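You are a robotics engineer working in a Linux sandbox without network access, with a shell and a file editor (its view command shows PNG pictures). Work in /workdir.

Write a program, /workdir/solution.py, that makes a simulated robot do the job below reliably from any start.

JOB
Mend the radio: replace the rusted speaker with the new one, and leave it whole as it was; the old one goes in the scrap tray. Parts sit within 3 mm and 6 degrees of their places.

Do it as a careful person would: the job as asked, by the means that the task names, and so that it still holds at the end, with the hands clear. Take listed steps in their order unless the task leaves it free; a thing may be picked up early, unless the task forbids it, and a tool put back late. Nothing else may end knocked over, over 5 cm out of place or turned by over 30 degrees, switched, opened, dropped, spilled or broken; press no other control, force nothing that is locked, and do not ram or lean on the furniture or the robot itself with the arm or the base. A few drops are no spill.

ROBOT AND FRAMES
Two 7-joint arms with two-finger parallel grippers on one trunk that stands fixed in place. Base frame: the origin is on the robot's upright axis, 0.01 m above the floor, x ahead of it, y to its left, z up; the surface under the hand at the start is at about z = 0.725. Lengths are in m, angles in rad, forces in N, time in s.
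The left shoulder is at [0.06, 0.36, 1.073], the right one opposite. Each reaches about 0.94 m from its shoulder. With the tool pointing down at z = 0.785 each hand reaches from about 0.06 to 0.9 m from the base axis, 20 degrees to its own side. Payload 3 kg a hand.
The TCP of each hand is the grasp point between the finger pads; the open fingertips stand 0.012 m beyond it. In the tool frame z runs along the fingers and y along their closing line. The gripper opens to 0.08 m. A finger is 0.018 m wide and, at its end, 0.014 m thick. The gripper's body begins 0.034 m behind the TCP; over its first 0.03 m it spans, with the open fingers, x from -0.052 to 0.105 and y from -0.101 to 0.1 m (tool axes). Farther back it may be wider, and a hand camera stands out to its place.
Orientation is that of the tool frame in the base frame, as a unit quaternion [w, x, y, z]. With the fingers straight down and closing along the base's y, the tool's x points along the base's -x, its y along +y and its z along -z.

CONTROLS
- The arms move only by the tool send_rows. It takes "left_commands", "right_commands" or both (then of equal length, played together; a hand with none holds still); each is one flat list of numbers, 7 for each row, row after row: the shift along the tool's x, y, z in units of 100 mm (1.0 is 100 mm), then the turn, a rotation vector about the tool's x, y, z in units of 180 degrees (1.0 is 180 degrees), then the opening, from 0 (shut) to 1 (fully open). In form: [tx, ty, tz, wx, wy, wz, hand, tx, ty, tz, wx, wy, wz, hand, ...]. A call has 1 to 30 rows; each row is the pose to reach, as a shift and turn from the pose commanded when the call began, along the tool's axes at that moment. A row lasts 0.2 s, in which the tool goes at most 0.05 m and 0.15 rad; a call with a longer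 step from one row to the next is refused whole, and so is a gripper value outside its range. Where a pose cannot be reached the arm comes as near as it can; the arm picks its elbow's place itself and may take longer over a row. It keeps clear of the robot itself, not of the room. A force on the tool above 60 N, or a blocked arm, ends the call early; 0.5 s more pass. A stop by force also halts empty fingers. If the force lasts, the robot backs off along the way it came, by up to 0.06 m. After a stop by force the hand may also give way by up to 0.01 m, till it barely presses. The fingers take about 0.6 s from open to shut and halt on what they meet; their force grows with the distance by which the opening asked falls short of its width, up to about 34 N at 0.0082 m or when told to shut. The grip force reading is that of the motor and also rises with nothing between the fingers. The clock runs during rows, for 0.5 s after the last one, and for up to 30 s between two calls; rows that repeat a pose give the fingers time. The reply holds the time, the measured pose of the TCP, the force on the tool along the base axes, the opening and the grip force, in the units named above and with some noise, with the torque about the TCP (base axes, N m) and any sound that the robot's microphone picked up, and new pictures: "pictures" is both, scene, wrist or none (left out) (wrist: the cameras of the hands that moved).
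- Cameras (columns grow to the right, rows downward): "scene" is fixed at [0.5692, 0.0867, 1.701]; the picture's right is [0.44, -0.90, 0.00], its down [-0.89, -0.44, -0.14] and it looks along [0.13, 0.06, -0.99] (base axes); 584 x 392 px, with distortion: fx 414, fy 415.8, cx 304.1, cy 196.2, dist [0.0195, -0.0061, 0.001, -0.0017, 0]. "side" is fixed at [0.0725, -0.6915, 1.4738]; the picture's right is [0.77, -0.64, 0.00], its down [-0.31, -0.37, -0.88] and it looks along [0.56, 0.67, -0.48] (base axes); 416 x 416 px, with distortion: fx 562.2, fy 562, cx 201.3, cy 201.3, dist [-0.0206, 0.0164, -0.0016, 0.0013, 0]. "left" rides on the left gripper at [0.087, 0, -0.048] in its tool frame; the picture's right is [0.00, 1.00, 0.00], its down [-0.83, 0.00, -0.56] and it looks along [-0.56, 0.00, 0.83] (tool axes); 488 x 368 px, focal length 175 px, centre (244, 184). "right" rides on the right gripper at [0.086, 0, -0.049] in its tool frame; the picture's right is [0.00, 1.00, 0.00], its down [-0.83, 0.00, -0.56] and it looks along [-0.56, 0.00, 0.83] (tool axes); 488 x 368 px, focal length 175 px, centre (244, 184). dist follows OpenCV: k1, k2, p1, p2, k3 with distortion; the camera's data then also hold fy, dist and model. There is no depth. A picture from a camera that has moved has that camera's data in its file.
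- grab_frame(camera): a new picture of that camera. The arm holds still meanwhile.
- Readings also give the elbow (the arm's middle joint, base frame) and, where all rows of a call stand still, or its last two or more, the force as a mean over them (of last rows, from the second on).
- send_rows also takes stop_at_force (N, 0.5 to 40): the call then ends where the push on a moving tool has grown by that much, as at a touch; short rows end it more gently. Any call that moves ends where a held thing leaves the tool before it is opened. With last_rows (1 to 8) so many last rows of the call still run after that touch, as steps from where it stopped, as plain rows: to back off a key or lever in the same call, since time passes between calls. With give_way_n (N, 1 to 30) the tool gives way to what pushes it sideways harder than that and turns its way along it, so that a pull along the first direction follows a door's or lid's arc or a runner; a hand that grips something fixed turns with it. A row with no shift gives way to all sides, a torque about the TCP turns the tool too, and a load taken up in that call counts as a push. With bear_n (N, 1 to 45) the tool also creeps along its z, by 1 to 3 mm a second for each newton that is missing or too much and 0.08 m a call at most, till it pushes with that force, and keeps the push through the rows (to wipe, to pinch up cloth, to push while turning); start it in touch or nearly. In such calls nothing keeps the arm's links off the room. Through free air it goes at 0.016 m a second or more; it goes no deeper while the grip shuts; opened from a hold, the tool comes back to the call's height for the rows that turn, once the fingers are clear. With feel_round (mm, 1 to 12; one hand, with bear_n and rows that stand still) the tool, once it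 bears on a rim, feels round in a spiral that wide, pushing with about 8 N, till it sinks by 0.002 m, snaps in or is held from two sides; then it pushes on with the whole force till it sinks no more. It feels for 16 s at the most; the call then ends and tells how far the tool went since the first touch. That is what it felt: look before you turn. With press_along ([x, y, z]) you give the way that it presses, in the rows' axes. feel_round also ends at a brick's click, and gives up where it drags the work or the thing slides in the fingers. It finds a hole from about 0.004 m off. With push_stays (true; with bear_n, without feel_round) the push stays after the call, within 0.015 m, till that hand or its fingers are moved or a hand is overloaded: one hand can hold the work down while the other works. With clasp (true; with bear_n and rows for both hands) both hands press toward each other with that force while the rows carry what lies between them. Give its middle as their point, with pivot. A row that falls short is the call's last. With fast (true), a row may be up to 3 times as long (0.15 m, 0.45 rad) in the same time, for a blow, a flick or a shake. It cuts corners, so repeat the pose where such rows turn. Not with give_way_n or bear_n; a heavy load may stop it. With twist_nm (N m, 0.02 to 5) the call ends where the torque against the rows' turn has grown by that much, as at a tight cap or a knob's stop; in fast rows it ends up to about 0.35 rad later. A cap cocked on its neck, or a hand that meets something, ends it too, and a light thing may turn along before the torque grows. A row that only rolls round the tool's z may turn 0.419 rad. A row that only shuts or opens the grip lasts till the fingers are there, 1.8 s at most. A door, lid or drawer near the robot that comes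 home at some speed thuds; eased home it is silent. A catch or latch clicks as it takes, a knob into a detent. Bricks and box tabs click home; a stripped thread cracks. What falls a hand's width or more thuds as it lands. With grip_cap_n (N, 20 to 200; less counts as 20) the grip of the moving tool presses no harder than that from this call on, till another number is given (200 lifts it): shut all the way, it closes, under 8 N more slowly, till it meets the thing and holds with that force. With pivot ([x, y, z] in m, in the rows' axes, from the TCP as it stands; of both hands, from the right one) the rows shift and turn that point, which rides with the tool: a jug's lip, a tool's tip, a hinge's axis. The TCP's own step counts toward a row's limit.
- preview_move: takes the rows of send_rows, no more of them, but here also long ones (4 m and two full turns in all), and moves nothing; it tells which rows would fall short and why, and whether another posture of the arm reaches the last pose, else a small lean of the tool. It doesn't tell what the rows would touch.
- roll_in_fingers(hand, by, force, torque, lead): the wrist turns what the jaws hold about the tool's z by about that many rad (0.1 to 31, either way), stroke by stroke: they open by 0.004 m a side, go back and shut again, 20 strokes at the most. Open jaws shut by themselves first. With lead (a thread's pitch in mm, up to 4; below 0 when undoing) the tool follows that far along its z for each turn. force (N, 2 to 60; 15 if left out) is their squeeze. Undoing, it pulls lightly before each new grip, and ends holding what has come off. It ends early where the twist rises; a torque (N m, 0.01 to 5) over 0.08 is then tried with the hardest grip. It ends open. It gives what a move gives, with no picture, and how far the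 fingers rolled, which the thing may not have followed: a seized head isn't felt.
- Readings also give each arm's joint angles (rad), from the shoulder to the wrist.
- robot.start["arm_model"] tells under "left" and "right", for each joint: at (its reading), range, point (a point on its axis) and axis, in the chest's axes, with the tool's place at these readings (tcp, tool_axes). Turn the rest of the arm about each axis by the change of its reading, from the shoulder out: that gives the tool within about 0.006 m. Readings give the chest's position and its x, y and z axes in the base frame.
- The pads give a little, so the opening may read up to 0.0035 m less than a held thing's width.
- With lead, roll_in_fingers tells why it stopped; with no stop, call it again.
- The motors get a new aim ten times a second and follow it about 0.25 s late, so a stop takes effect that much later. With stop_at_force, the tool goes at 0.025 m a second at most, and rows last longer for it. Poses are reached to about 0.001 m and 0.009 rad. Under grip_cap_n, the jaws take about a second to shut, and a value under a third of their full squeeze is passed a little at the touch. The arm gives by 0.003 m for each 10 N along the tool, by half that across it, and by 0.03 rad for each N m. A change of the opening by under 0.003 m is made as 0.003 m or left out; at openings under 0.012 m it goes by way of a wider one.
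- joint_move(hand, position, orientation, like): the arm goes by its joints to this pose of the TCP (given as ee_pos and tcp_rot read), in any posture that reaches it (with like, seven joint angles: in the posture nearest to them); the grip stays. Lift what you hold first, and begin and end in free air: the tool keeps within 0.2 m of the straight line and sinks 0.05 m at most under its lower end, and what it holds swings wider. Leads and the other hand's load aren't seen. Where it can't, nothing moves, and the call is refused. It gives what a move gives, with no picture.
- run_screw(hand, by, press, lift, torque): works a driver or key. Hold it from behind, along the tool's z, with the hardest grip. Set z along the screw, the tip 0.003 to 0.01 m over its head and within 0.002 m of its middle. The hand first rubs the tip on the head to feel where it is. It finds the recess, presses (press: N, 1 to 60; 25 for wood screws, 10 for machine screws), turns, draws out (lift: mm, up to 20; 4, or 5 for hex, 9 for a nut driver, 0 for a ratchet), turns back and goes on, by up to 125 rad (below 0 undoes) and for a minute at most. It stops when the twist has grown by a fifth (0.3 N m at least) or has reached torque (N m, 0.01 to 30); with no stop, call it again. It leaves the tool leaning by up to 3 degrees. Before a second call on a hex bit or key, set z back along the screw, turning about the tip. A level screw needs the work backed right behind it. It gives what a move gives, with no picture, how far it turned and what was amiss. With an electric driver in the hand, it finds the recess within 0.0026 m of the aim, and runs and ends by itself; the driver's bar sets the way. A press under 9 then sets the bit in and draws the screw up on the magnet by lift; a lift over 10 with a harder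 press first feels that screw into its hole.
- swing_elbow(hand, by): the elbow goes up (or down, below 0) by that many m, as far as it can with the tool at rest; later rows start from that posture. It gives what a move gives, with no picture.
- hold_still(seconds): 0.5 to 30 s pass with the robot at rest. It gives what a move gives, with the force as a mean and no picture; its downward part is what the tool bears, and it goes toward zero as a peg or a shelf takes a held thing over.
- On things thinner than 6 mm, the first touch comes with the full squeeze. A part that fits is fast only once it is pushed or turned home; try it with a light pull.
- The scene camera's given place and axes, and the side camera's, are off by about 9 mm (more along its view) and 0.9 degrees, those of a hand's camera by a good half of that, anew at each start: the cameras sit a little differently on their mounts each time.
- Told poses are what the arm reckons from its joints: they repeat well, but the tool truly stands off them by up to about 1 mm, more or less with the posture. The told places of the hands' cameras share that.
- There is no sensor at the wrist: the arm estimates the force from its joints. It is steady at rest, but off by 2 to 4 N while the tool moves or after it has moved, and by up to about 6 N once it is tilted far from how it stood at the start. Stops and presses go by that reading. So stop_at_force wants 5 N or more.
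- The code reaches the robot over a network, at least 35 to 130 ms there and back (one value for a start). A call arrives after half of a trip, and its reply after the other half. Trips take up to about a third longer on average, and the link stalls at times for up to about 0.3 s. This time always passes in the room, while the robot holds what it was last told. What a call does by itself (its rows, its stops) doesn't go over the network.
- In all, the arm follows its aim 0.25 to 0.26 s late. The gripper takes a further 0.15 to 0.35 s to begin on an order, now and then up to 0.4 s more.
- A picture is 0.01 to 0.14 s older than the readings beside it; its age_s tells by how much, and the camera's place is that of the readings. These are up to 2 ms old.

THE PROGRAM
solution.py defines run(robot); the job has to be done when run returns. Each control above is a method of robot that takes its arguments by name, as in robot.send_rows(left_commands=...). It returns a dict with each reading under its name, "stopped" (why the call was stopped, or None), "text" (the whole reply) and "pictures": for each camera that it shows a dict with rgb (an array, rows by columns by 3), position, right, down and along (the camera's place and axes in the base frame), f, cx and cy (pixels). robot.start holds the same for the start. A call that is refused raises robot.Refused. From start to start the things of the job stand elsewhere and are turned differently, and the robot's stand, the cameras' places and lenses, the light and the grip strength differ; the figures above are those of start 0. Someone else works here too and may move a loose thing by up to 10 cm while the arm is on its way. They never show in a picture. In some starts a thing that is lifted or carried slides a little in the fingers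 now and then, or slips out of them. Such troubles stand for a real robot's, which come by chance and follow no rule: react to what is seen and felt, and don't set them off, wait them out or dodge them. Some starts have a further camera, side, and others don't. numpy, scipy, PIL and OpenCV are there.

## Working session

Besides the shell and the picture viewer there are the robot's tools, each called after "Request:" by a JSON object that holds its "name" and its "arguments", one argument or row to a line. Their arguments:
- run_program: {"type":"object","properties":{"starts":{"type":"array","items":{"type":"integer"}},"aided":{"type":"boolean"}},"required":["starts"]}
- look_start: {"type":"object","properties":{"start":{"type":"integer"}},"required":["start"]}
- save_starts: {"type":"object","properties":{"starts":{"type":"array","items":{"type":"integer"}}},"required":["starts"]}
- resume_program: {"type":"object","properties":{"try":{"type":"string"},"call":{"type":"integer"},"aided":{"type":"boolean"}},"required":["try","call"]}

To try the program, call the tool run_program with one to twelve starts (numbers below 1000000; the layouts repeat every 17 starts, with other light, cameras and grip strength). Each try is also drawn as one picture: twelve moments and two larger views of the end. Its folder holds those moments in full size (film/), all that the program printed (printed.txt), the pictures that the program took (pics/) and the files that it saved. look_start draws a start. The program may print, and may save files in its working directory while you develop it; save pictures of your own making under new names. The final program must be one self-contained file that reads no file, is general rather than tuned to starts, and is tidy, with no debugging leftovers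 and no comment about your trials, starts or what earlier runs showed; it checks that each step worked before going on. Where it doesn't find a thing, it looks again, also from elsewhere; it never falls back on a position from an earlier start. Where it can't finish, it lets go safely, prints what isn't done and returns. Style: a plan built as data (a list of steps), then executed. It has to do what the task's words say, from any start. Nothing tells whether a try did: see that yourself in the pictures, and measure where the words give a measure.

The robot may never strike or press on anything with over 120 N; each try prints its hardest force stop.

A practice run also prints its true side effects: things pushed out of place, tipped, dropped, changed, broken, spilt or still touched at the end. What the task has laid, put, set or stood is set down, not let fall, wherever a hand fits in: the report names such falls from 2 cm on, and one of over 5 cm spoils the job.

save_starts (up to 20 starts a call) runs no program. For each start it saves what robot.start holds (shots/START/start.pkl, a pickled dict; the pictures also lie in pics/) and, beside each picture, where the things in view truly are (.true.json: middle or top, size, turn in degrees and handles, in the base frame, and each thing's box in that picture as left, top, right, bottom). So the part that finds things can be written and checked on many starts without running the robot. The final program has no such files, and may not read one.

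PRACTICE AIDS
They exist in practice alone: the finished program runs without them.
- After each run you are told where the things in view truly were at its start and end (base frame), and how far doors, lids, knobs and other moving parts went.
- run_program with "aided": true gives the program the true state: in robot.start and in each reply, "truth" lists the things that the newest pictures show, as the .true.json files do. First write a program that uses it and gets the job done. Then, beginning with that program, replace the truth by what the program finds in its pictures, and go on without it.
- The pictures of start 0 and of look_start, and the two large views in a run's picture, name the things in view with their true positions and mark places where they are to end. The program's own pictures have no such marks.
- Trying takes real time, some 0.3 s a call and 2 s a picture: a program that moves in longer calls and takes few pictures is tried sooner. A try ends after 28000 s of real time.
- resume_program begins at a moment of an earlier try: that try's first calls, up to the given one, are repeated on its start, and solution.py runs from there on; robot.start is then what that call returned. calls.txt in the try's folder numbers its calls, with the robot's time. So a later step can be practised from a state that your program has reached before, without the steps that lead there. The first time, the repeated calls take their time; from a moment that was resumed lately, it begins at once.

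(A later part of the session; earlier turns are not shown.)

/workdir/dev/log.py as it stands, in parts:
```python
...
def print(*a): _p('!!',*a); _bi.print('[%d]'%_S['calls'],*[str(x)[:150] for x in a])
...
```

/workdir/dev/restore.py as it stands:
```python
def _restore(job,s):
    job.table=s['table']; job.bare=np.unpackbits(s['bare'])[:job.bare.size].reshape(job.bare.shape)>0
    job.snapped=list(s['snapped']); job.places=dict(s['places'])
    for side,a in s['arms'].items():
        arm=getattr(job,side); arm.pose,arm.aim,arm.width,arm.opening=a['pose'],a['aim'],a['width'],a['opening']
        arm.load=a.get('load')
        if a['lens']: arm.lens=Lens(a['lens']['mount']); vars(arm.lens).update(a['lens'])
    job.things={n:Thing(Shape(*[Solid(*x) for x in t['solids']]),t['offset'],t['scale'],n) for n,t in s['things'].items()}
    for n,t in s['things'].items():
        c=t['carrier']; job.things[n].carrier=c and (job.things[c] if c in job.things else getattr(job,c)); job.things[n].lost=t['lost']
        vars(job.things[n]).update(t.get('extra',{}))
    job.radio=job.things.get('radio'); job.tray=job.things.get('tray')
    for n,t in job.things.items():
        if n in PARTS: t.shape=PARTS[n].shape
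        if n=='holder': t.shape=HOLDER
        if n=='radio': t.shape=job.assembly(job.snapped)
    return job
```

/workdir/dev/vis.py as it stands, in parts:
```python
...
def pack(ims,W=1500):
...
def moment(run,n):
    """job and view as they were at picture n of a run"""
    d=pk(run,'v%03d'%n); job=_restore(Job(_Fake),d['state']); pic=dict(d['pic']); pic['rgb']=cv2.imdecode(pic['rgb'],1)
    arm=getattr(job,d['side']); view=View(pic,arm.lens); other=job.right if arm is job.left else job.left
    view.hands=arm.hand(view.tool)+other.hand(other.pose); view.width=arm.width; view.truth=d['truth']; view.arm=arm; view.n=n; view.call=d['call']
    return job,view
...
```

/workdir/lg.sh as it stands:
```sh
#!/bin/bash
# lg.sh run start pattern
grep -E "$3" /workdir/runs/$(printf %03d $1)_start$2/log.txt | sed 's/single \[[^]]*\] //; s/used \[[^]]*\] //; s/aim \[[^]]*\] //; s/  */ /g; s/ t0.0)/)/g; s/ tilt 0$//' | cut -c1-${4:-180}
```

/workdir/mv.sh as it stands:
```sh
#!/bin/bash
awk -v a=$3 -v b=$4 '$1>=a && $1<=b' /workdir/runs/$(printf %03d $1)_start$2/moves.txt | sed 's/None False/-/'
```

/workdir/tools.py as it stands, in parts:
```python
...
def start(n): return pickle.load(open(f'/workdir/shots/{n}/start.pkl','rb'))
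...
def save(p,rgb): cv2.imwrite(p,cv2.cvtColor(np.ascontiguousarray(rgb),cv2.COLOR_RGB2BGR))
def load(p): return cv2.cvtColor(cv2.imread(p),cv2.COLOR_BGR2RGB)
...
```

Request:
{"name": "run_program", "arguments": {
  "starts": [104,107,112,113],
  "aided": true
}}

```text
start 104: the program ran to its end; ended at 683 s after 429 calls; force stops 0; side effects: none; picture: runs/031_start104/film.png
truly, at the start (base frame, m): new speaker middle [0.824, -0.044, 0.743], turned -110.0 degrees; radio chassis middle [0.807, 0.122, 0.784], turned -99.0 degrees; flat battery pack middle [0.803, 0.098, 0.786], turned -99.0 degrees; belt clip middle [0.812, 0.156, 0.8], turned -99.0 degrees; scrap tray top [0.742, 0.355, 0.74], turned -99.0 degrees; scrap tray middle [0.742, 0.355, 0.747], turned -99.0 degrees; log book middle [0.558, -0.335, 0.745], turned -95.0 degrees; radio housing middle [0.814, 0.173, 0.773], turned -99.0 degrees
truly, at the end (base frame, m): new speaker middle [0.802, 0.09, 0.758], turned -104.0 degrees; radio chassis middle [0.807, 0.121, 0.787], turned -99.0 degrees; flat battery pack middle [0.803, 0.097, 0.79], turned -99.0 degrees; belt clip middle [0.812, 0.155, 0.802], turned -99.0 degrees; rusted speaker middle [0.742, 0.361, 0.747], turned -90.0 degrees; scrap tray top [0.742, 0.355, 0.74], turned -99.0 degrees; log book middle [0.558, -0.335, 0.745], turned -95.0 degrees; scrap tray middle [0.742, 0.355, 0.747], turned -99.0 degrees; yellow t-shirt middle [0.725, -0.492, 0.741], its own corners (two of the hem, then the upper outer ends) [[0.977, -0.249, 0.738], [0.899, -0.741, 0.738], [0.545, -0.835, 0.739], [0.917, -0.221, 0.739]], the middle of its top edge [0.843, -0.599, 0.742], 61% lying open
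[262] lower_into ring False touch at [ 1.42 -0.83  9.06 -0.11 -0.05 -0.12]
[419] lower_into radio False touch at [ 0.35 -1.03  2.51 -0.93 -0.01 -0.03]
[429] The radio is mended.
calls 429 pics 80 sim 683 real 521

start 107: the program ran to its end; ended at 890 s after 404 calls; force stops 0; side effects: none; picture: runs/031_start107/film.png
truly, at the start (base frame, m): new speaker middle [0.68, -0.02, 0.74], turned -125.0 degrees; radio chassis middle [0.784, 0.223, 0.783], turned -92.0 degrees; flat battery pack middle [0.783, 0.198, 0.785], turned -92.0 degrees; belt clip middle [0.785, 0.258, 0.799], turned -92.0 degrees; scrap tray top [0.693, 0.447, 0.737], turned -92.0 degrees; log book middle [0.588, -0.259, 0.742], turned -88.0 degrees; scrap tray middle [0.693, 0.447, 0.744], turned -92.0 degrees; radio housing middle [0.785, 0.276, 0.771], turned -92.0 degrees
truly, at the end (base frame, m): new speaker middle [0.68, -0.02, 0.74], turned -125.0 degrees; radio chassis middle [0.784, 0.223, 0.783], turned -92.0 degrees; flat battery pack middle [0.783, 0.198, 0.785], turned -92.0 degrees; belt clip middle [0.785, 0.258, 0.799], turned -92.0 degrees; scrap tray top [0.693, 0.447, 0.737], turned -92.0 degrees; log book middle [0.588, -0.259, 0.742], turned -88.0 degrees; scrap tray middle [0.693, 0.447, 0.744], turned -92.0 degrees; yellow t-shirt middle [0.771, -0.396, 0.738], its own corners (two of the hem, then the upper outer ends) [[0.994, -0.127, 0.735], [0.973, -0.624, 0.735], [0.631, -0.758, 0.736], [0.932, -0.106, 0.736]], the middle of its top edge [0.901, -0.489, 0.739], 61% lying open; radio housing middle [0.785, 0.276, 0.771], turned -92.0 degrees
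[49] survey: the new speaker is not to be seen
[99] survey: the new speaker is not to be seen
[149] survey: the new speaker is not to be seen
[199] survey: the new speaker is not to be seen
[249] survey: the new speaker is not to be seen
[299] survey: the new speaker is not to be seen
[349] survey: the new speaker is not to be seen
[399] survey: the new speaker is not to be seen
[404] Not done: survey, choose places, make handy new speaker, radio to work place, measure again, take out clip, take out battery, take out chassis, take o
calls 404 pics 184 sim 890 real 753

start 112: the program ran to its end; ended at 1307 s after 766 calls; force stops 0; side effects: none; picture: runs/031_start112/film.png
truly, at the start (base frame, m): new speaker middle [0.637, 0.04, 0.731], turned -89.0 degrees; radio chassis middle [0.79, 0.221, 0.772], turned -93.0 degrees; flat battery pack middle [0.789, 0.198, 0.774], turned -93.0 degrees; belt clip middle [0.792, 0.254, 0.788], turned -93.0 degrees; scrap tray top [0.701, 0.445, 0.729], turned -93.0 degrees; scrap tray middle [0.701, 0.445, 0.737], turned -93.0 degrees; log book middle [0.592, -0.26, 0.735], turned -89.0 degrees; radio housing middle [0.791, 0.271, 0.761], turned -93.0 degrees
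truly, at the end (base frame, m): new speaker middle [0.789, 0.192, 0.742], turned -88.0 degrees; radio chassis middle [0.79, 0.221, 0.772], turned -92.0 degrees; flat battery pack middle [0.789, 0.198, 0.774], turned -93.0 degrees; belt clip middle [0.791, 0.254, 0.788], turned -92.0 degrees; rusted speaker middle [0.703, 0.449, 0.736], turned -90.0 degrees; scrap tray top [0.701, 0.445, 0.729], turned -93.0 degrees; log book middle [0.592, -0.26, 0.735], turned -89.0 degrees; scrap tray middle [0.701, 0.445, 0.737], turned -93.0 degrees; yellow t-shirt middle [0.775, -0.398, 0.73], its own corners (two of the hem, then the upper outer ends) [[0.999, -0.13, 0.727], [0.975, -0.627, 0.727], [0.633, -0.759, 0.728], [0.936, -0.108, 0.728]], the middle of its top edge [0.904, -0.492, 0.731], 61% lying open; radio housing middle [0.791, 0.271, 0.761], turned -92.0 degrees
[49] survey: the new speaker is not to be seen
[99] survey: the new speaker is not to be seen
[149] survey: the new speaker is not to be seen
[199] survey: the new speaker is not to be seen
[480] lower_into ring False touch at [ 0.64  0.22  8.91  0.   -0.16 -0.05]
[511] lower_into board False touch at [ 0.99 -1.09  7.9   0.08  0.07 -0.32]
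[655] lower_into radio False touch at [ 0.71 -0.55 13.15 -0.21 -0.15  0.21]
[669] lower_into radio False touch at [ 1.34  0.54 12.99  0.06 -0.04  0.06]
[692] lower_into radio False touch at [ 0.97 -0.22 13.07  0.1  -0.05  0.22]
[701] lower_into radio False touch at [-0.35  0.92  4.98  0.29 -0.03  0.03]
[726] lower_into radio False touch at [ 0.76 -1.01 13.02  0.07 -0.37  0.45]
[736] lower_into radio False touch at [ 1.12 -0.07 13.16  0.05  0.22 -0.04]
[736] radio to holder: the radio does not go into its holder
[766] The radio is mended.
calls 766 pics 193 sim 1307 real 1114

start 113: the program ran to its end; ended at 331 s after 195 calls; force stops 0; side effects: mend case was pushed out of place; picture: runs/031_start113/film.png
truly, at the start (base frame, m): new speaker middle [0.766, 0.021, 0.747], turned -94.0 degrees; radio chassis middle [0.788, 0.271, 0.789], turned -88.0 degrees; flat battery pack middle [0.789, 0.247, 0.791], turned -88.0 degrees; belt clip middle [0.787, 0.306, 0.806], turned -88.0 degrees; scrap tray top [0.681, 0.488, 0.744], turned -88.0 degrees; scrap tray middle [0.681, 0.488, 0.751], turned -88.0 degrees; log book middle [0.629, -0.224, 0.75], turned -84.0 degrees; radio housing middle [0.785, 0.324, 0.777], turned -88.0 degrees
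truly, at the end (base frame, m): new speaker middle [0.628, -0.088, 0.747], turned -94.0 degrees; circuit board middle [0.652, 0.152, 0.763], turned -88.0 degrees; shield can middle [0.652, 0.152, 0.764], turned -88.0 degrees; radio chassis middle [0.657, 0.587, 0.764], turned -87.0 degrees; flat battery pack middle [0.725, 0.015, 0.749], turned -88.0 degrees; belt clip middle [0.615, 0.427, 0.746], turned -34.0 degrees; scrap tray top [0.687, 0.489, 0.744], turned -84.0 degrees; scrap tray middle [0.687, 0.489, 0.751], turned -84.0 degrees; log book middle [0.629, -0.224, 0.75], turned -84.0 degrees; radio housing middle [0.649, 0.205, 0.769], turned -88.0 degrees; yellow t-shirt middle [0.823, -0.347, 0.745], its own corners (two of the hem, then the upper outer ends) [[1.025, -0.061, 0.742], [1.041, -0.559, 0.742], [0.711, -0.718, 0.742], [0.961, -0.045, 0.743]], the middle of its top edge [0.96, -0.43, 0.746], 61% lying open
[92] take out clip: the clip is not where it was
[174] take out chassis: the left hand fell short of its aim
[176] take out chassis: the left hand fell short of its aim
[178] take out chassis: the left hand fell short of its aim
[180] take out chassis: the left hand fell short of its aim
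[182] take out chassis: the left hand fell short of its aim
[184] take out chassis: the left hand fell short of its aim
[186] take out chassis: the left hand fell short of its aim
[188] take out chassis: the left hand fell short of its aim
[195] Not done: take out chassis, take out can, take out board, take out ring, scrap old speaker, put in new speaker, put in ring, put in board, put in can,
calls 195 pics 40 sim 331 real 325
```

```bash
cd /workdir; ./lg.sh 31 107 'lie|found|rests|TABLE|radio' | head -20; echo; ./lg.sh 31 112 'lie|found|rests' | head -30; echo; ./lg.sh 31 113 '.' | sed -n 18,95p
```

```text
 17 TABLE 733.6 (655.9 240.2 895.2 y0.0 t0.2) [0.733]
 19 find_radio v8 (785.4 224.3 741.6 y-2.2) 1.02 best 1.67 TRUE d[1.1 2.7 0.7] yaw-0.2
 25 radio (784.4 223.1 741.6 y-2.7) s 1.0020 lens [ 6.36 2.78 5.05 -0.24 -1.03 0.26] TRUE d[0.6 0.5 0.2] yaw-0.7
 31 track v13 radio True (784.4 223.2 741.6 y-2.7) joint [ 0.02 0.09 -0. ] e0.72 c0.65 e0.72 c0.65 TRUE d[0.6 0.6 0.2] yaw-0.7
 31 lie v14 new speaker False c-0.09 e0.58 tilt 133 at [ 98. -40. 2.] alt c-0.11 t61 TRUE d[200. 198.8 3.5] yaw+0.0
 37 track v16 radio True (784.2 223.3 741.6 y-2.6) joint [-0.21 0.03 0.12] e0.61 c0.84 e0.61 c0.86 TRUE d[0.3 0.7 0.2] yaw-0.6
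 37 lie v17 new speaker False c-0.24 e0.22 tilt 150 at [106. 110. 2.] alt c-0.24 t148 TRUE d[215.1 347.9 3.4] yaw+0.0
 43 track v19 radio True (784.2 223.4 741.6 y-2.6) joint [0.01 0.18 0.02] e0.82 c0.71 e0.81 c0.71 TRUE d[0.3 0.9 0.2] yaw-0.6
 43 lie v20 new speaker False c-0.07 e0.37 tilt 90 at [ 94. -11. 12.] alt c-0.09 t103 TRUE d[197.8 228.6 13.8] yaw+0.0
 49 track v22 radio True (784.1 223.6 741.6 y-2.5) joint [-0.12 0.18 0.1 ] e0.60 c0.65 e0.61 c0.64 TRUE d[0.1 1. 0.2] yaw-0.5
 49 lie v23 new speaker False c-0.12 e0.35 tilt 117 at [83. 96. 10.] alt c-0.22 t180 TRUE d[190.8 336.4 11.9] yaw+0.0
 67 TABLE 733.6 (656.0 239.7 895.9 y-0.0 t0.2) [0.733]
 69 find_radio v31 (785.4 222.3 741.6 y-2.7) 1.02 best 1.61 TRUE d[1.5 0.7 0.7] yaw-0.7
 75 radio (784.2 223.2 741.6 y-2.8) s 1.0020 lens [ 6.45 2.93 4.96 -0.13 -1.08 0.27] TRUE d[0.5 0.6 0.2] yaw-0.8
 81 track v36 radio True (783.5 223.9 741.6 y-2.8) joint [-0.77 0.69 0. ] e0.44 c0.63 e0.67 c0.68 TRUE d[-0.3 1.3 0.2] yaw-0.8
 81 lie v37 new speaker False c-0.24 e0.23 tilt 149 at [106. 106. 1.] alt c-0.25 t180 TRUE d[214.6 345. 2.9] yaw+0.0
 87 track v39 radio True (784.1 223.9 741.6 y-2.5) joint [0.59 0.03 0.24] e0.72 c0.65 e0.75 c0.63 TRUE d[0.1 1.3 0.2] yaw-0.5
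 87 lie v40 new speaker False c-0.10 e0.48 tilt 106 at [112. -63. 10.] alt c-0.14 t132 TRUE d[213.7 175.6 12.1] yaw+0.0
 93 track v42 radio True (783.6 223.9 741.6 y-2.7) joint [-0.49 0.01 -0.2 ] e0.79 c0.90 e0.80 c0.90 TRUE d[-0.2 1.4 0.2] yaw-0.7
 93 lie v43 new speaker False c-0.20 e0.27 tilt 140 at [85. 98. 8.] alt c-0.20 t149 TRUE d[193.1 337.4 9.6] yaw+0.0

 31 lie v14 new speaker False c-0.14 e0.74 tilt 55 at [ 93. 124. 2.] alt c-0.15 t90 TRUE d[252.2 301.8 4.4] yaw+0.0
 37 lie v17 new speaker False c-0.08 e0.82 tilt 50 at [ 93. 111. 7.] alt c-0.08 t50 TRUE d[250.8 289.1 9.2] yaw+0.0
 43 lie v20 new speaker False c0.04 e0.74 tilt 141 at [126. -33. 3.] alt c-0.05 t45 TRUE d[278.1 143.4 5.3] yaw+0.0
 49 lie v23 new speaker False c-0.01 e0.80 tilt 46 at [131. -89. 6.] alt c-0.05 t44 TRUE d[280.2 87.2 8.1] yaw+0.0
 81 lie v37 new speaker False c-0.16 e0.77 tilt 55 at [99. 99. 2.] alt c-0.18 t100 TRUE d[256.9 276.8 3.8] yaw+0.0
 87 lie v40 new speaker False c-0.04 e0.78 tilt 46 at [124. -64. 8.] alt c-0.05 t46 TRUE d[274.7 112.5 9.6] yaw+0.0
 93 lie v43 new speaker False c-0.08 e0.76 tilt 46 at [122. -53. 7.] alt c-0.12 t99 TRUE d[273.2 124.4 8.6] yaw+0.0
 99 lie v46 new speaker False c-0.10 e0.29 tilt 90 at [110. 68. 14.] alt c-0.11 t54 TRUE d[266.2 245.7 15.6] yaw+0.0
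 131 lie v60 new speaker False c-0.11 e0.82 tilt 59 at [101. 98. -0.] alt c-0.15 t56 TRUE d[258.3 275.5 1.8] yaw+0.0
 137 lie v63 new speaker False c-0.06 e0.78 tilt 46 at [120. -35. 6.] alt c-0.11 t90 TRUE d[271.6 142.1 7.7] yaw+0.0
 143 lie v66 new speaker False c-0.05 e0.34 tilt 90 at [144. -80. 9.] alt c-0.06 t46 TRUE d[293. 95.6 11.2] yaw+0.0
 149 lie v69 new speaker False c-0.12 e0.30 tilt 90 at [109. 69. 15.] alt c-0.13 t180 TRUE d[265.7 246.3 16.8] yaw+0.0
 181 lie v83 new speaker False c-0.12 e0.79 tilt 59 at [101. 93. 1.] alt c-0.16 t95 TRUE d[258.3 270.7 3. ] yaw+0.0
 187 lie v86 new speaker False c-0.07 e0.43 tilt 90 at [134. -28. 11.] alt c-0.08 t46 TRUE d[285.9 148.7 13.5] yaw+0.0
 193 lie v89 new speaker False c-0.04 e0.32 tilt 90 at [143. -81. 9.] alt c-0.06 t46 TRUE d[292.8 94.9 11.2] yaw+0.0
 199 lie v92 new speaker False c-0.17 e0.34 tilt 90 at [111. 90. 12.] alt c-0.17 t55 TRUE d[267.9 266.8 14.2] yaw+0.0
 231 lie v106 new speaker False c-0.14 e0.78 tilt 55 at [ 97. 102. 4.] alt c-0.17 t55 TRUE d[255.1 280.1 6. ] yaw+0.0
 237 lie v109 new speaker False c-0.09 e0.80 tilt 48 at [118. -16. 4.] alt c-0.10 t48 TRUE d[270.1 161. 6.6] yaw+0.0
 243 lie v112 new speaker False c-0.13 e0.73 tilt 46 at [120. -39. 7.] alt c-0.16 t90 TRUE d[271.2 137.7 9.3] yaw+0.0
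 249 lie v115 new speaker True c0.72 e0.97 tilt 0 at [-145. -188. -2.] alt c0.55 t180 TRUE d[0. 1.2 0.6] yaw+0.0
 249 found new speaker (637.0 41.2 725.7 y0.7) TRUE d[0. 1.2 0.6] yaw+0.0
 249 rests new speaker True False

 39 grasp new speaker left (0, 4, 21.7, 0, 10) dw -1.4 off [-0.21 -0.14 -0.13]
 42 let_go new speaker (628.0 -88.0 740.4 y1.8) held at [ 0. -0.01 0.5 -0.05 0. 0.05] push -1.6
 45 track v17 new speaker True (627.8 -87.4 740.4 y1.8) joint [-0.15 0.56 0. ] e0.95 c0.89 e0.96 c0.89 TRUE d[-0.2 0.6 -0.4] yaw+0.0
 45 == STEP radio to work place t=74 real 58 cpu 11
 47 track v18 radio True (788.1 270.4 748.4 y1.8) joint [-0.25 -0.65 0.02] e0.55 c0.77 e0.78 c0.74 TRUE d[ 0. -0.5 0.8] yaw-0.2
 49 settle left 0 [-0.13 -0.26 0.01 -0.16 -0. -0.18] spare 78
 50 still v19 radio True e0.73 c0.73 TRUE d[ 0. -0.5 0.8] yaw-0.2
 52 grasp radio left (42, 23, 64, -90, 0) dw -0.8 off [ 0.46 0.36 -0.12]
 55 let_go radio (651.9 152.1 740.4 y1.8) held at [-0.05 -0.05 0.16 -0.08 0.08 -0. ] push -4.1
 58 track v20 radio True (652.5 152.1 740.4 y1.8) joint [ 0.6 -0.06 0.05] e0.34 c0.62 e0.73 c0.76 TRUE d[0.4 0.1 0.8] yaw-0.2
 58 == STEP measure again t=97 real 79 cpu 12
 66 radio (652.1 152.4 740.4 y1.9) s 0.9951 lens [ 4.77 5.28 4.23 -0.07 -0.62 0.02] TRUE d[-0. 0.4 0.8] yaw-0.1
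 66 track v9 radio True (787.9 271.0 748.4 y1.7) joint [-0.37 -0.05 -0.04] e0.57 c0.66 e0.74 c0.64 TRUE d[136. 119. 8.8] yaw-0.3
 66 track v10 radio True (787.7 271.0 748.4 y1.8) joint [-0.2 -0.03 0.06] e0.73 c0.82 e0.73 c0.83 TRUE d[135.7 119. 8.8] yaw-0.2
 66 track v11 radio True (787.6 270.9 748.4 y1.8) joint [-0.11 -0.11 0.03] e0.78 c0.84 e0.78 c0.84 TRUE d[135.6 118.8 8.8] yaw-0.2
 66 == STEP take out clip t=108 real 87 cpu 13
 68 track v25 radio True (652.2 152.4 740.4 y1.9) joint [0.12 0.01 0. ] e0.77 c0.81 e0.78 c0.81 TRUE d[0.1 0.4 0.8] yaw-0.1
 74 settle right 2 [-0.09 -0.26 0.51 -0.22 -0.09 -0.08] spare 46
 75 touch_down right dz -0.2
 77 settle left 0 [ 0.57 -0.15 -0.23 -0.19 -0.03 -0.13] spare 215
 79 grasp clip left (46, 1, 26.2, -90, 34) dw -0.5 off [ 0.14 0.14 -0.48]
 83 text: ['heard: pop']
 87 POP clip -1.3
 89 let_go clip (589.0 464.0 740.4 y1.8) held at [-0.15 0. 0.05 -0. 0.09 -0.16] push 1.4
 92 track v26 clip False (589.0 464.0 740.4 y1.8) joint [ 0. 0. -0.] e0.86 c0.00 e0.83 c0.00 TRUE d[ 8. -26. -37.8] yaw-1.2 tilt 3
 92 !! take out clip: the clip is not where it was
 97 text: ['heard: thud']
 100 track v28 radio True (652.1 150.8 740.4 y2.2) joint [-0.11 -1.65 0.36] e0.76 c0.37 e0.74 c0.38 TRUE d[-0.3 -1.3 0.8] yaw+0.2
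 100 lie v29 clip False c0.11 e0.67 tilt 0 at [-27. 277. 7.] alt c-0.12 t0 TRUE d[-0.6 -0.4 1.5] yaw-0.7
 116 track v36 radio True (652.3 151.2 740.4 y2.3) joint [0.18 0.41 0.07] e0.83 c0.61 e0.83 c0.60 TRUE d[-0.2 -0.9 0.8] yaw+0.3
 116 lie v37 clip True c0.68 e0.99 tilt 0 at [-26. 277. 6.] alt c0.22 t180 TRUE d[-0.3 -0.3 0.6] yaw-0.5
 116 found clip (614.7 426.7 740.8 y55.5) TRUE d[-0.3 -0.3 0.6] yaw-0.5
 116 rests clip True False
 116 == STEP take out battery t=200 real 166 cpu 27
 118 track v38 radio True (652.2 152.3 740.4 y2.4) joint [-0.06 1.07 0.06] e0.80 c0.87 e0.79 c0.87 TRUE d[-0.3 0.2 0.8] yaw+0.4
 122 settle left 0 [ 0.29 0.25 -0.28 -0.28 0.02 -0.29] spare 210
 123 touch_down left dz -0.5
 126 settle right 1 [-0.43 0.22 0.69 0.12 0. -0.2 ] spare 76
 128 grasp battery right (28, 5, 58, 90, 35) dw -1.1 off [-0.05 0.55 0.04]
 140 text: ['heard: pop']
 144 POP battery -20.6
 146 let_go battery (724.9 15.3 740.4 y1.8) held at [-0.12 0.04 0.08 0.1 0.28 -0.04] push -4.2
 149 track v39 battery True (724.5 14.9 740.4 y1.5) joint [-0.41 -0.38 -0.34] e0.28 c0.48 e0.62 c0.89 TRUE d[-0.5 -0.1 0. ] yaw-0.5
 149 == STEP take out chassis t=258 real 269 cpu 28
 152 track v40 radio True (652.2 151.9 740.4 y2.3) joint [-0.05 -0.36 -0.04] e0.65 c0.83 e0.79 c0.93 TRUE d[-0.3 -0.2 0.8] yaw+0.3
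 157 settle right 1 [-0.45 0.53 0.69 0.24 -0.07 -0.1 ] spare 70
 158 touch_down right dz -0.0
 160 settle left 0 [ 0.46 0.58 0.5 -0.19 -0.03 -0.23] spare 211
 162 grasp chassis left (49, 7, 28, -90, 34) dw -0.7 off [1.01 0.2 0.41]
 169 text: ['heard: pop']
 173 POP chassis -4.6
 174 text: ['left hand out of reach, approached as far as the arm can: row 28 (row 28: joint 1, 2 at its end (1 is at the shoulder); short by 0.016 m and 0.0 rad)']
 174 !! take out chassis: the left hand fell short of its aim
 176 text: ['left hand out of reach, approached as far as the arm can: row 2 (row 2: joint 1, 2 at its end (1 is at the shoulder); short by 0.009 m and 0.0 rad)']
 176 !! take out chassis: the left hand fell short of its aim
 178 text: ['left hand out of reach, approached as far as the arm can: row 2 (row 2: joint 1, 2 at its end (1 is at the shoulder); short by 0.015 m and 0.0 rad)']
 178 !! take out chassis: the left hand fell short of its aim
 180 text: ['left hand out of reach, approached as far as the arm can: row 2 (row 2: joint 1, 2 at its end (1 is at the shoulder); short by 0.014 m and 0.0 rad)']
 180 !! take out chassis: the left hand fell short of its aim
 182 text: ['left hand out of reach, approached as far as the arm can: row 2 (row 2: joint 1, 2 at its end (1 is at the shoulder); short by 0.013 m and 0.0 rad)']
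 182 !! take out chassis: the left hand fell short of its aim
 184 text: ['left hand out of reach, approached as far as the arm can: row 2 (row 2: joint 1, 2 at its end (1 is at the shoulder); short by 0.014 m and 0.0 rad)']
 184 !! take out chassis: the left hand fell short of its aim
 186 text: ['left hand out of reach, approached as far as the arm can: row 2 (row 2: joint 1, 2 at its end (1 is at the shoulder); short by 0.014 m and 0.0 rad)']
 186 !! take out chassis: the left hand fell short of its aim
 188 text: ['left hand out of reach, approached as far as the arm can: row 2 (row 2: joint 1, 2 at its end (1 is at the shoulder); short by 0.012 m and 0.0 rad)']
 188 !! take out chassis: the left hand fell short of its aim
 190 text: ['left hand out of reach, approached as far as the arm can: row 2 (row 2: joint 1, 2 at its end (1 is at the shoulder); short by 0.013 m and 0.0 rad)']
 192 let_go chassis (654.5 580.9 764.7 y2.2 t1.2) held at [ 0. 0. 0. 0. -0. 0.] push -0.6
 194 text: ['left hand out of reach, approached as far as the arm can: row 1 (row 1: joint 1, 2 at its end (1 is at the shoulder); short by 0.007 m and 0.0 rad)']
 195 !! Not done: take out chassis, take out can, take out board, take out ring, scrap old speaker, put in new speaker, put in ring, put in board, put in can, put in chassis, put i
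```

View /workdir/runs/031_start113/film.png

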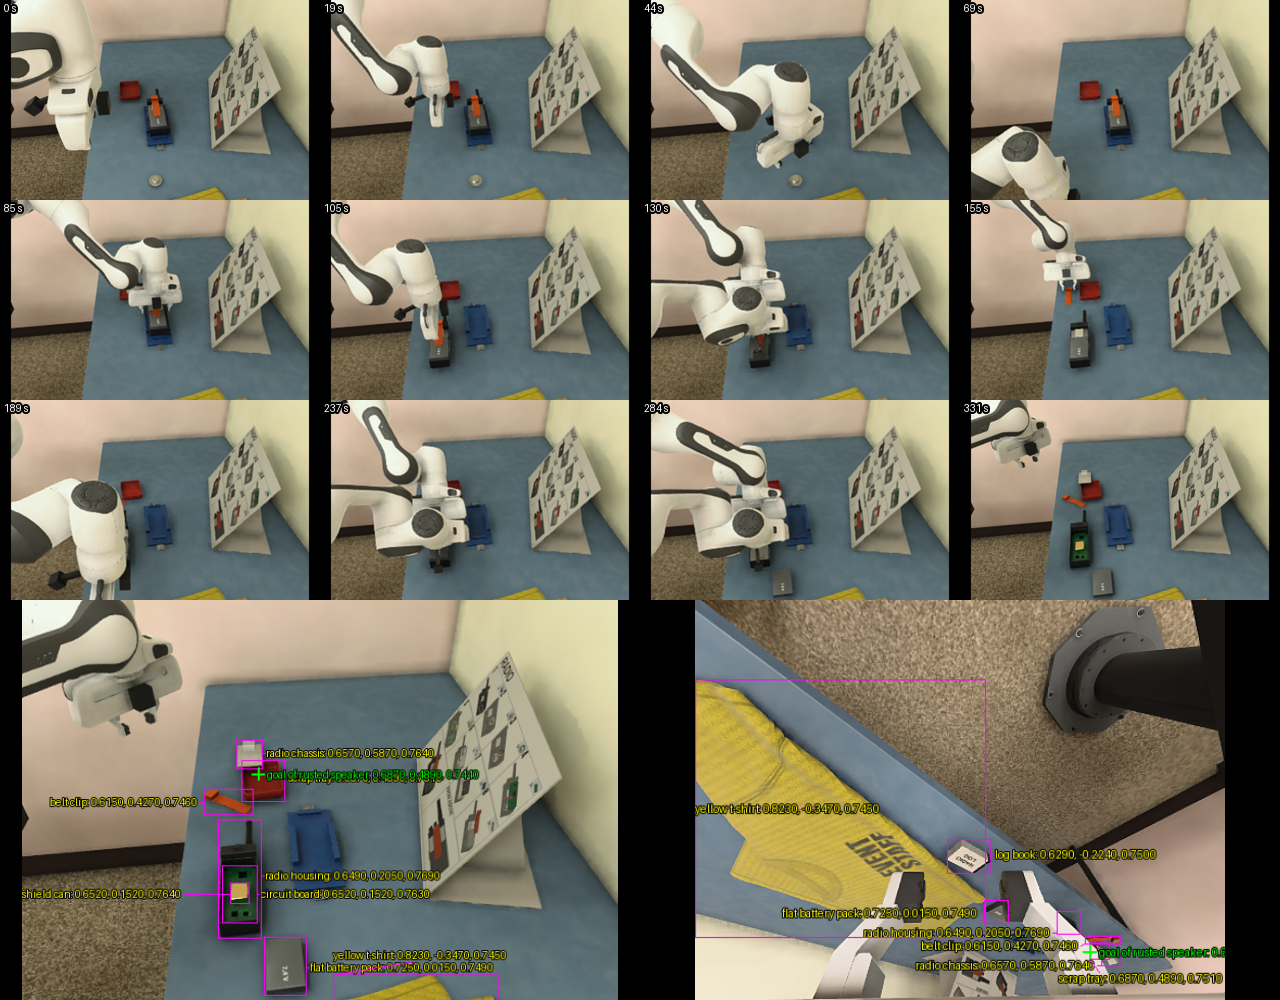

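```bash
cd /workdir; ./mv.sh 31 113 84 97; ./mv.sh 31 113 170 178; ls runs/031_start113 | head -30; grep -n "" runs/031_start113/calls.txt | sed -n 172,176p | cut -c1-300; python3 - <<E
import pickle
s=pickle.load(open('shots/0/start.pkl','rb'))
for j in s['arm_model']['left']['joints'] if 'joints' in s['arm_model']['left'] else s['arm_model']['left']: print(j)
print({k:v for k,v in s['arm_model']['left'].items() if k!='joints'})
E
```

```text
84 left pull_off 1 - aim (649.4 232.9 811.6 y-88.3 t34.0) pose (649.3 232.5 811.6 y-88.4 t34.0) F 2 0 0.0 w 25.6
85 right pull_off 8 - aim (650.9 190.0 824.4 y91.9 t27.0) pose (650.9 189.3 823.7 y91.7 t26.8) F -1 -2 0.1 w 40.0
86 right stand_by 16 - aim (480.0 -400.0 960.4 y45.0 t0.0) pose (479.2 -399.7 962.2 y44.7 t0.3) F -1 1 0.5 w 40.0
87 left rise 5 - aim (649.4 232.9 827.8 y-88.3 t34.0) pose (648.9 232.1 827.9 y-88.5 t34.0) F 1 0 -1.2 w 25.6
88 left travel 20 - aim (586.6 509.4 773.2 y-88.2 t34.0) pose (587.5 508.7 773.3 y-88.5 t34.0) F 1 -0 -1.7 w 25.6
89 left rise 6 7 True aim (586.6 509.4 757.1 y-88.2 t34.0) pose (587.6 509.4 757.1 y-88.3 t34.0) F 2 0 1.4 w 25.6
90 left open_to 2 - aim (586.6 509.4 757.1 y-88.2 t34.0) pose (587.5 509.4 757.2 y-88.5 t34.0) F 2 -0 1.7 w 41.6
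91 left advance 6 - aim (585.7 534.5 794.4 y-88.2 t34.0) pose (586.7 534.6 794.7 y-88.4 t34.0) F -1 -1 -0.5 w 41.6
93 left rise 7 - aim (585.7 534.5 860.4 y-88.2 t34.0) pose (587.2 534.1 860.1 y-88.3 t34.0) F -1 0 -0.7 w 41.6
94 right rise 1 - aim (480.0 -400.0 960.4 y45.0 t0.0) pose (479.6 -399.9 962.1 y44.8 t0.3) F -1 -0 1.0 w 40.0
95 left travel 10 - aim (587.3 466.5 862.5 y-55.0 t6.0) pose (588.5 466.5 862.6 y-55.3 t6.0) F 0 -0 0.5 w 79.4
97 left travel 11 - aim (627.8 464.0 854.9 y-0.0 t30.0) pose (628.6 463.7 854.6 y-0.2 t29.9) F 1 -0 2.1 w 79.4
170 left pull_off 1 - aim (650.0 200.0 799.5 y-88.0 t34.0) pose (650.0 200.4 799.5 y-87.9 t33.6) F 2 3 -4.6 w 27.2
171 right pull_off 8 - aim (651.6 164.6 824.6 y92.3 t36.0) pose (652.5 164.3 823.9 y92.3 t36.0) F 0 -0 0.2 w 39.7
172 right stand_by 16 - aim (480.0 -400.0 960.4 y45.0 t0.0) pose (479.7 -401.2 961.2 y45.0 t0.4) F -1 1 0.4 w 39.7
173 left rise 9 - aim (650.0 200.0 834.9 y-88.0 t34.0) pose (649.4 199.9 835.7 y-88.3 t34.1) F 2 -2 0.0 w 27.2
175 right rise 1 - aim (480.0 -400.0 960.4 y45.0 t0.0) pose (480.4 -400.8 960.8 y45.0 t0.2) F -1 1 0.7 w 39.7
177 right rise 1 - aim (480.0 -400.0 960.4 y45.0 t0.0) pose (480.5 -400.7 960.9 y45.0 t0.2) F -1 1 0.7 w 39.7
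calls.txt
film
film.png
log.txt
moves.txt
pics
printed.txt
s000.pkl
s031.pkl
s045.pkl
s058.pkl
s066.pkl
s116.pkl
s149.pkl
solution.py
v001.pkl
v002.pkl
v003.pkl
v004.pkl
v005.pkl
v006.pkl
v007.pkl
v008.pkl
v009.pkl
v010.pkl
v011.pkl
v012.pkl
v013.pkl
v014.pkl
v015.pkl
172:172 300.1 s send_rows
173:173 302.5 s send_rows
174:174 308.8 s send_rows
175:175 309.6 s send_rows
176:176 310.7 s send_rows
at
range
point
axis
slides
tcp
tool_axes
{'at': [-0.04189, -0.0857, -0.0096, 2.21727, -0.00105, 1.01089, -0.05201], 'range': [[-2.86234, 2.86234], [-1.72788, 1.72788], [-2.86234, 2.86234], [0.10472, 3.03687], [-2.86234, 2.86234], [-0.57596, 3.12414], [-3.64774, 2.07694]], 'point': [[0.06, 0.36, 0.0], [0.06, 0.36, 0.0], [0.033, 0.3589, 0.3148], [0.1151, 0.3631, 0.3219], [0.4837, 0.3819, 0.1876], [0.4837, 0.3819, 0.1876], [0.5715, 0.3864, 0.0805]], 'axis': [[0.0, 0.0, -1.0], [-0.0418, 0.9991, 0.0], [0.0855, 0.0036, -0.9963], [-0.0514, 0.9987, -0.0008], [-0.8458, -0.0431, 0.5318], [-0.0508, 0.9987, 0.0001], [0.0008, -0.0001, 1.0]], 'slides': [False, False, False, False, False, False, False], 'tcp': [0.5714, 0.3864, -0.0195], 'tool_axes': [[-1.0, 0.0011, 0.0008], [0.0011, 1.0, 0.0001], [-0.0008, 0.0001, -1.0]]}
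```

```bash
cd /workdir; for r in runs/02[5-9]_start* runs/031_start*; do echo -n "$r: "; grep -E "let_go (clip|chassis|board)" $r/log.txt | head -3 | sed -E 's/.*let_go ([a-z]+) \(([0-9.]+) ([-0-9.]+) [0-9.]+ (y[-0-9.]+).*/\1 \2 \3 \4/' | tr '\n' ';'; echo; done; grep -h "out of reach" runs/0[12]*/log.txt | cut -c1-200 | sed 's/.*row [0-9]*: //' | sed 's/short by.*//' | sort | uniq -c
```

```text
runs/025_start0: 
runs/025_start1: 
runs/025_start12: 
runs/025_start13: 
runs/025_start2: 
runs/025_start3: 
runs/026_start102: clip 652.5 360.5 y-10.7;
runs/026_start103: 
runs/026_start104: 
runs/026_start105: clip 645.0 303.3 y-8.6;
runs/026_start106: 
runs/026_start108: clip 643.7 319.6 y-1.1;chassis 635.1 614.8 y-1.0;board 715.0 615.7 y-0.8;
runs/026_start114: clip 604.8 367.1 y-1.9;
runs/026_start115: clip 644.5 327.3 y-6.0;chassis 692.7 566.7 y-6.0;board 780.8 559.6 y-6.1;
runs/027_start5: 
runs/028_start102: clip 659.9 390.9 y-10.5;chassis 723.3 519.7 y-10.6;board 723.7 680.3 y-10.2;
runs/028_start105: clip 643.5 286.7 y-8.5;chassis 692.6 518.3 y-8.9;board 781.1 509.6 y-8.9;
runs/028_start106: clip 643.5 424.8 y-5.8;
runs/028_start114: clip 589.3 320.3 y-1.4;
runs/029_start103: clip 628.6 288.5 y-5.6;
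runs/029_start104: clip 645.3 345.6 y-9.4;chassis 694.0 530.6 y-9.0;board 783.1 513.4 y-9.1;
runs/029_start106: clip 643.5 424.3 y-6.1;chassis 669.4 576.0 y-6.2;board 757.6 559.3 y-6.0;
runs/029_start108: clip 604.3 223.3 y-1.2;chassis 628.6 615.8 y-0.9;board 708.7 624.9 y-1.0;
runs/029_start109: clip 628.7 479.9 y-2.0;chassis 644.6 631.6 y-2.1;board 733.4 591.7 y-1.8;
runs/029_start110: clip 621.3 343.4 y-6.9;chassis 668.7 551.4 y-6.7;board 757.3 543.5 y-6.7;
runs/029_start111: clip 635.7 295.9 y-7.5;chassis 682.3 542.9 y-7.4;board 771.0 534.7 y-7.5;
runs/029_start114: clip 605.1 439.7 y-2.2;chassis 652.9 590.9 y-1.7;board 635.9 760.7 y-1.9;
runs/031_start104: clip 652.8 401.0 y-9.0;chassis 692.7 543.5 y-9.0;board 797.2 511.2 y-9.0;
runs/031_start107: 
runs/031_start112: clip 605.2 223.3 y-2.9;chassis 645.8 600.0 y-2.9;board 733.5 598.5 y-2.9;
runs/031_start113: clip 589.0 464.0 y1.8;chassis 654.5 580.9 y2.2;
      1 joint 7 at its end (1 is at the shoulder); 
     12 the arm would meet the other arm; 
```

```bash
cd /workdir/dev; cat > ../tmp/v.py <<'E'
from vis import *
import sys
ims=[]
k=float(sys.argv[1])
for a in sys.argv[2:]:
    r,s,n=map(int,a.split(':')); job,v=moment((r,s),n)
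    im=(255*np.clip(v.rgb/230.,0,1)**.75).astype(np.uint8); ims.append(cv2.resize(im,None,fx=k,fy=k,interpolation=cv2.INTER_CUBIC))
save('/workdir/tmp/a.png',pack(ims,1960))
E
cp ../tmp/v.py raw.py; python3 raw.py 2 31:113:26 31:113:27; ./../mv.sh 31 113 76 84
```

```text
76 left poise 1 - aim (649.5 233.3 849.1 y-88.1 t34.0) pose (649.6 232.6 849.3 y-88.3 t34.0) F 1 -0 0.4 w 41.0
77 left poise 6 9 False aim (649.5 233.3 822.9 y-88.1 t34.0) pose (649.7 232.7 823.0 y-88.3 t34.0) F 0 -1 -0.9 w 41.0
78 left rise 5 7 False aim (649.5 233.3 809.1 y-88.1 t34.0) pose (649.2 232.6 808.6 y-88.5 t34.0) F 0 -2 1.1 w 41.0
79 left open_to 2 - aim (649.5 233.3 809.1 y-88.1 t34.0) pose (649.4 232.9 808.8 y-88.3 t34.0) F 1 -2 0.4 w 25.6
80 right strain 4 - aim (650.2 190.4 788.2 y92.0 t27.1) pose (650.5 189.9 792.7 y91.7 t26.9) F -5 -3 8.8 w 40.0
81 right strain 2 - aim (649.4 189.9 785.7 y92.0 t27.1) pose (650.6 189.8 792.6 y91.9 t27.0) F -2 -0 10.8 w 40.0
82 right strain 2 - aim (649.1 189.8 783.9 y92.0 t27.1) pose (650.6 189.7 792.4 y91.8 t27.1) F -4 -2 14.2 w 40.0
83 left strain 2 - aim (649.6 233.1 811.6 y-88.1 t34.0) pose (649.3 232.5 811.6 y-88.4 t34.0) F 2 0 0.4 w 25.6
84 left pull_off 1 - aim (649.4 232.9 811.6 y-88.3 t34.0) pose (649.3 232.5 811.6 y-88.4 t34.0) F 2 0 0.0 w 25.6
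```

View /workdir/tmp/a.png

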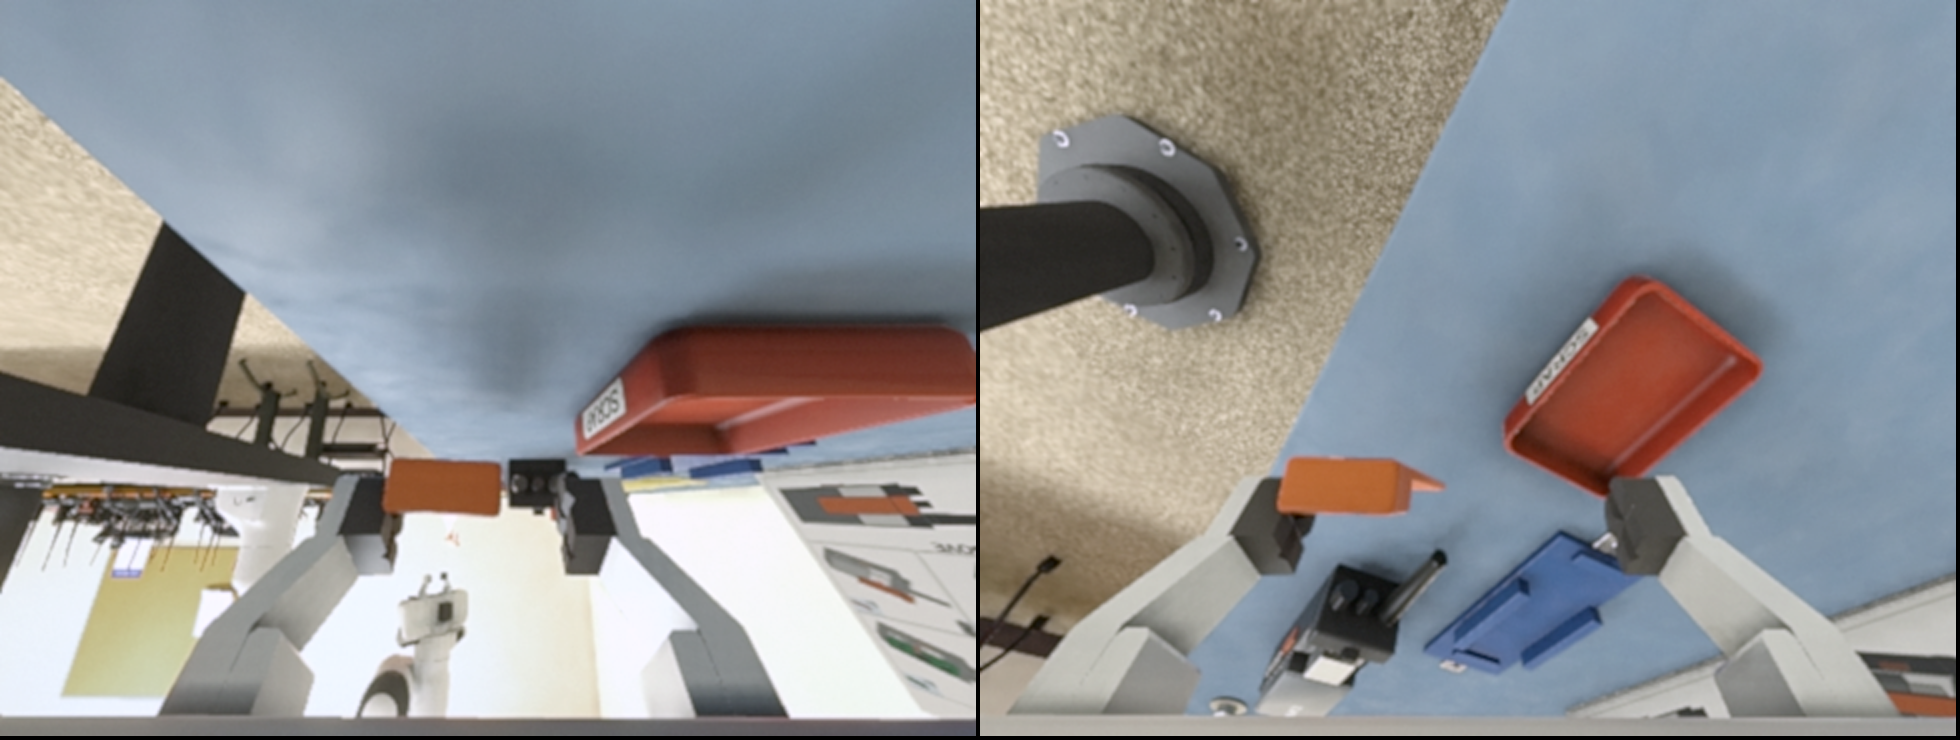

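```bash
cd /workdir; cat dev/restore.py; ls dev; cat > solution.py <<'E'
import numpy as np
def show(r):
    print(np.round(r['left_ee_pos'],3), r['left_joint angles'], r['left_elbow'])
def run(robot):
    show(robot.start)
    r=robot.swing_elbow(hand='left',by=0.3); show(r); print(r['text'][-300:])
E
```

```text
def _restore(job,s):
    job.table=s['table']; job.bare=np.unpackbits(s['bare'])[:job.bare.size].reshape(job.bare.shape)>0
    job.snapped=list(s['snapped']); job.places=dict(s['places'])
    for side,a in s['arms'].items():
        arm=getattr(job,side); arm.pose,arm.aim,arm.width,arm.opening=a['pose'],a['aim'],a['width'],a['opening']
        arm.load=a.get('load')
        if a['lens']: arm.lens=Lens(a['lens']['mount']); vars(arm.lens).update(a['lens'])
    job.things={n:Thing(Shape(*[Solid(*x) for x in t['solids']]),t['offset'],t['scale'],n) for n,t in s['things'].items()}
    for n,t in s['things'].items():
        c=t['carrier']; job.things[n].carrier=c and (job.things[c] if c in job.things else getattr(job,c)); job.things[n].lost=t['lost']
        vars(job.things[n]).update(t.get('extra',{}))
    job.radio=job.things.get('radio'); job.tray=job.things.get('tray')
    for n,t in job.things.items():
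        if n in PARTS: t.shape=PARTS[n].shape
        if n=='holder': t.shape=HOLDER
        if n=='radio': t.shape=job.assembly(job.snapped)
    return job
d1.py
d2.py
d3.py
d4.py
dims.py
drops.py
e1.py
e2.py
e3.py
e3a.py
e3b.py
e3c.py
e3d.py
e3e.py
e3f.py
e3g.py
e3h.py
ed.py
f1.py
f2.py
f3.py
f4.py
g1.py
g2.py
g3.py
g4.py
g5.py
g6.py
g7.py
g8.py
h1.py
h2.py
hist.py
lib.py
log.py
raw.py
restore.py
sink.py
sv.py
sv2.py
t6.py
t6.sh
vis.py
x_drop.py
```

Request:
{"name": "resume_program", "arguments": {
  "try": "031_start113",
  "call": 173
}}

```text
start 113: the program ran to its end; ended at 304 s after 1 calls; force stops 0; side effects: mend case was pushed out of place; mend chassis is still touched; picture: runs/032_start113/film.png
truly, at the start (base frame, m): new speaker middle [0.766, 0.021, 0.747], turned -94.0 degrees; radio chassis middle [0.788, 0.271, 0.789], turned -88.0 degrees; flat battery pack middle [0.789, 0.247, 0.791], turned -88.0 degrees; belt clip middle [0.787, 0.306, 0.806], turned -88.0 degrees; scrap tray top [0.681, 0.488, 0.744], turned -88.0 degrees; scrap tray middle [0.681, 0.488, 0.751], turned -88.0 degrees; log book middle [0.629, -0.224, 0.75], turned -84.0 degrees; radio housing middle [0.785, 0.324, 0.777], turned -88.0 degrees
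truly, at the end (base frame, m): new speaker middle [0.628, -0.088, 0.747], turned -94.0 degrees; circuit board middle [0.652, 0.152, 0.763], turned -88.0 degrees; radio chassis middle [0.651, 0.153, 0.821], turned -88.0 degrees; flat battery pack middle [0.725, 0.015, 0.749], turned -88.0 degrees; belt clip middle [0.615, 0.427, 0.746], turned -34.0 degrees; scrap tray top [0.687, 0.489, 0.744], turned -84.0 degrees; radio housing middle [0.649, 0.205, 0.769], turned -88.0 degrees; scrap tray middle [0.687, 0.489, 0.751], turned -84.0 degrees; log book middle [0.629, -0.224, 0.75], turned -84.0 degrees; yellow t-shirt middle [0.823, -0.347, 0.745], its own corners (two of the hem, then the upper outer ends) [[1.025, -0.061, 0.742], [1.041, -0.559, 0.742], [0.711, -0.718, 0.742], [0.961, -0.045, 0.743]], the middle of its top edge [0.96, -0.43, 0.746], 61% lying open
[0.649 0.2   0.836] [-2.253, -0.745, 2.316, 1.953, 1.4, 1.114, -2.302] [0.2682, 0.2, 1.2669]
[0.65  0.2   0.836] [-2.583, -0.592, 2.707, 1.969, 1.182, 0.901, -2.244] [0.2798, 0.2631, 1.2939]
orque: [-0.1, -0.07, -0.03]
right_grip_width: 0.0397
right_gripper_force: 0.0
right_joint angles: [-0.119, -0.202, 0.021, 2.615, 0.012, 0.731, -0.892]
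right_elbow: [0.0769, -0.3602, 1.3992]
chest position: [-0.0, -0.0001, 1.0728]
chest axes: [[1.0, 0.0, 0.0], [0.0, 1.0, -0.0001], [0.0, 0.0001, 1.0]]
```

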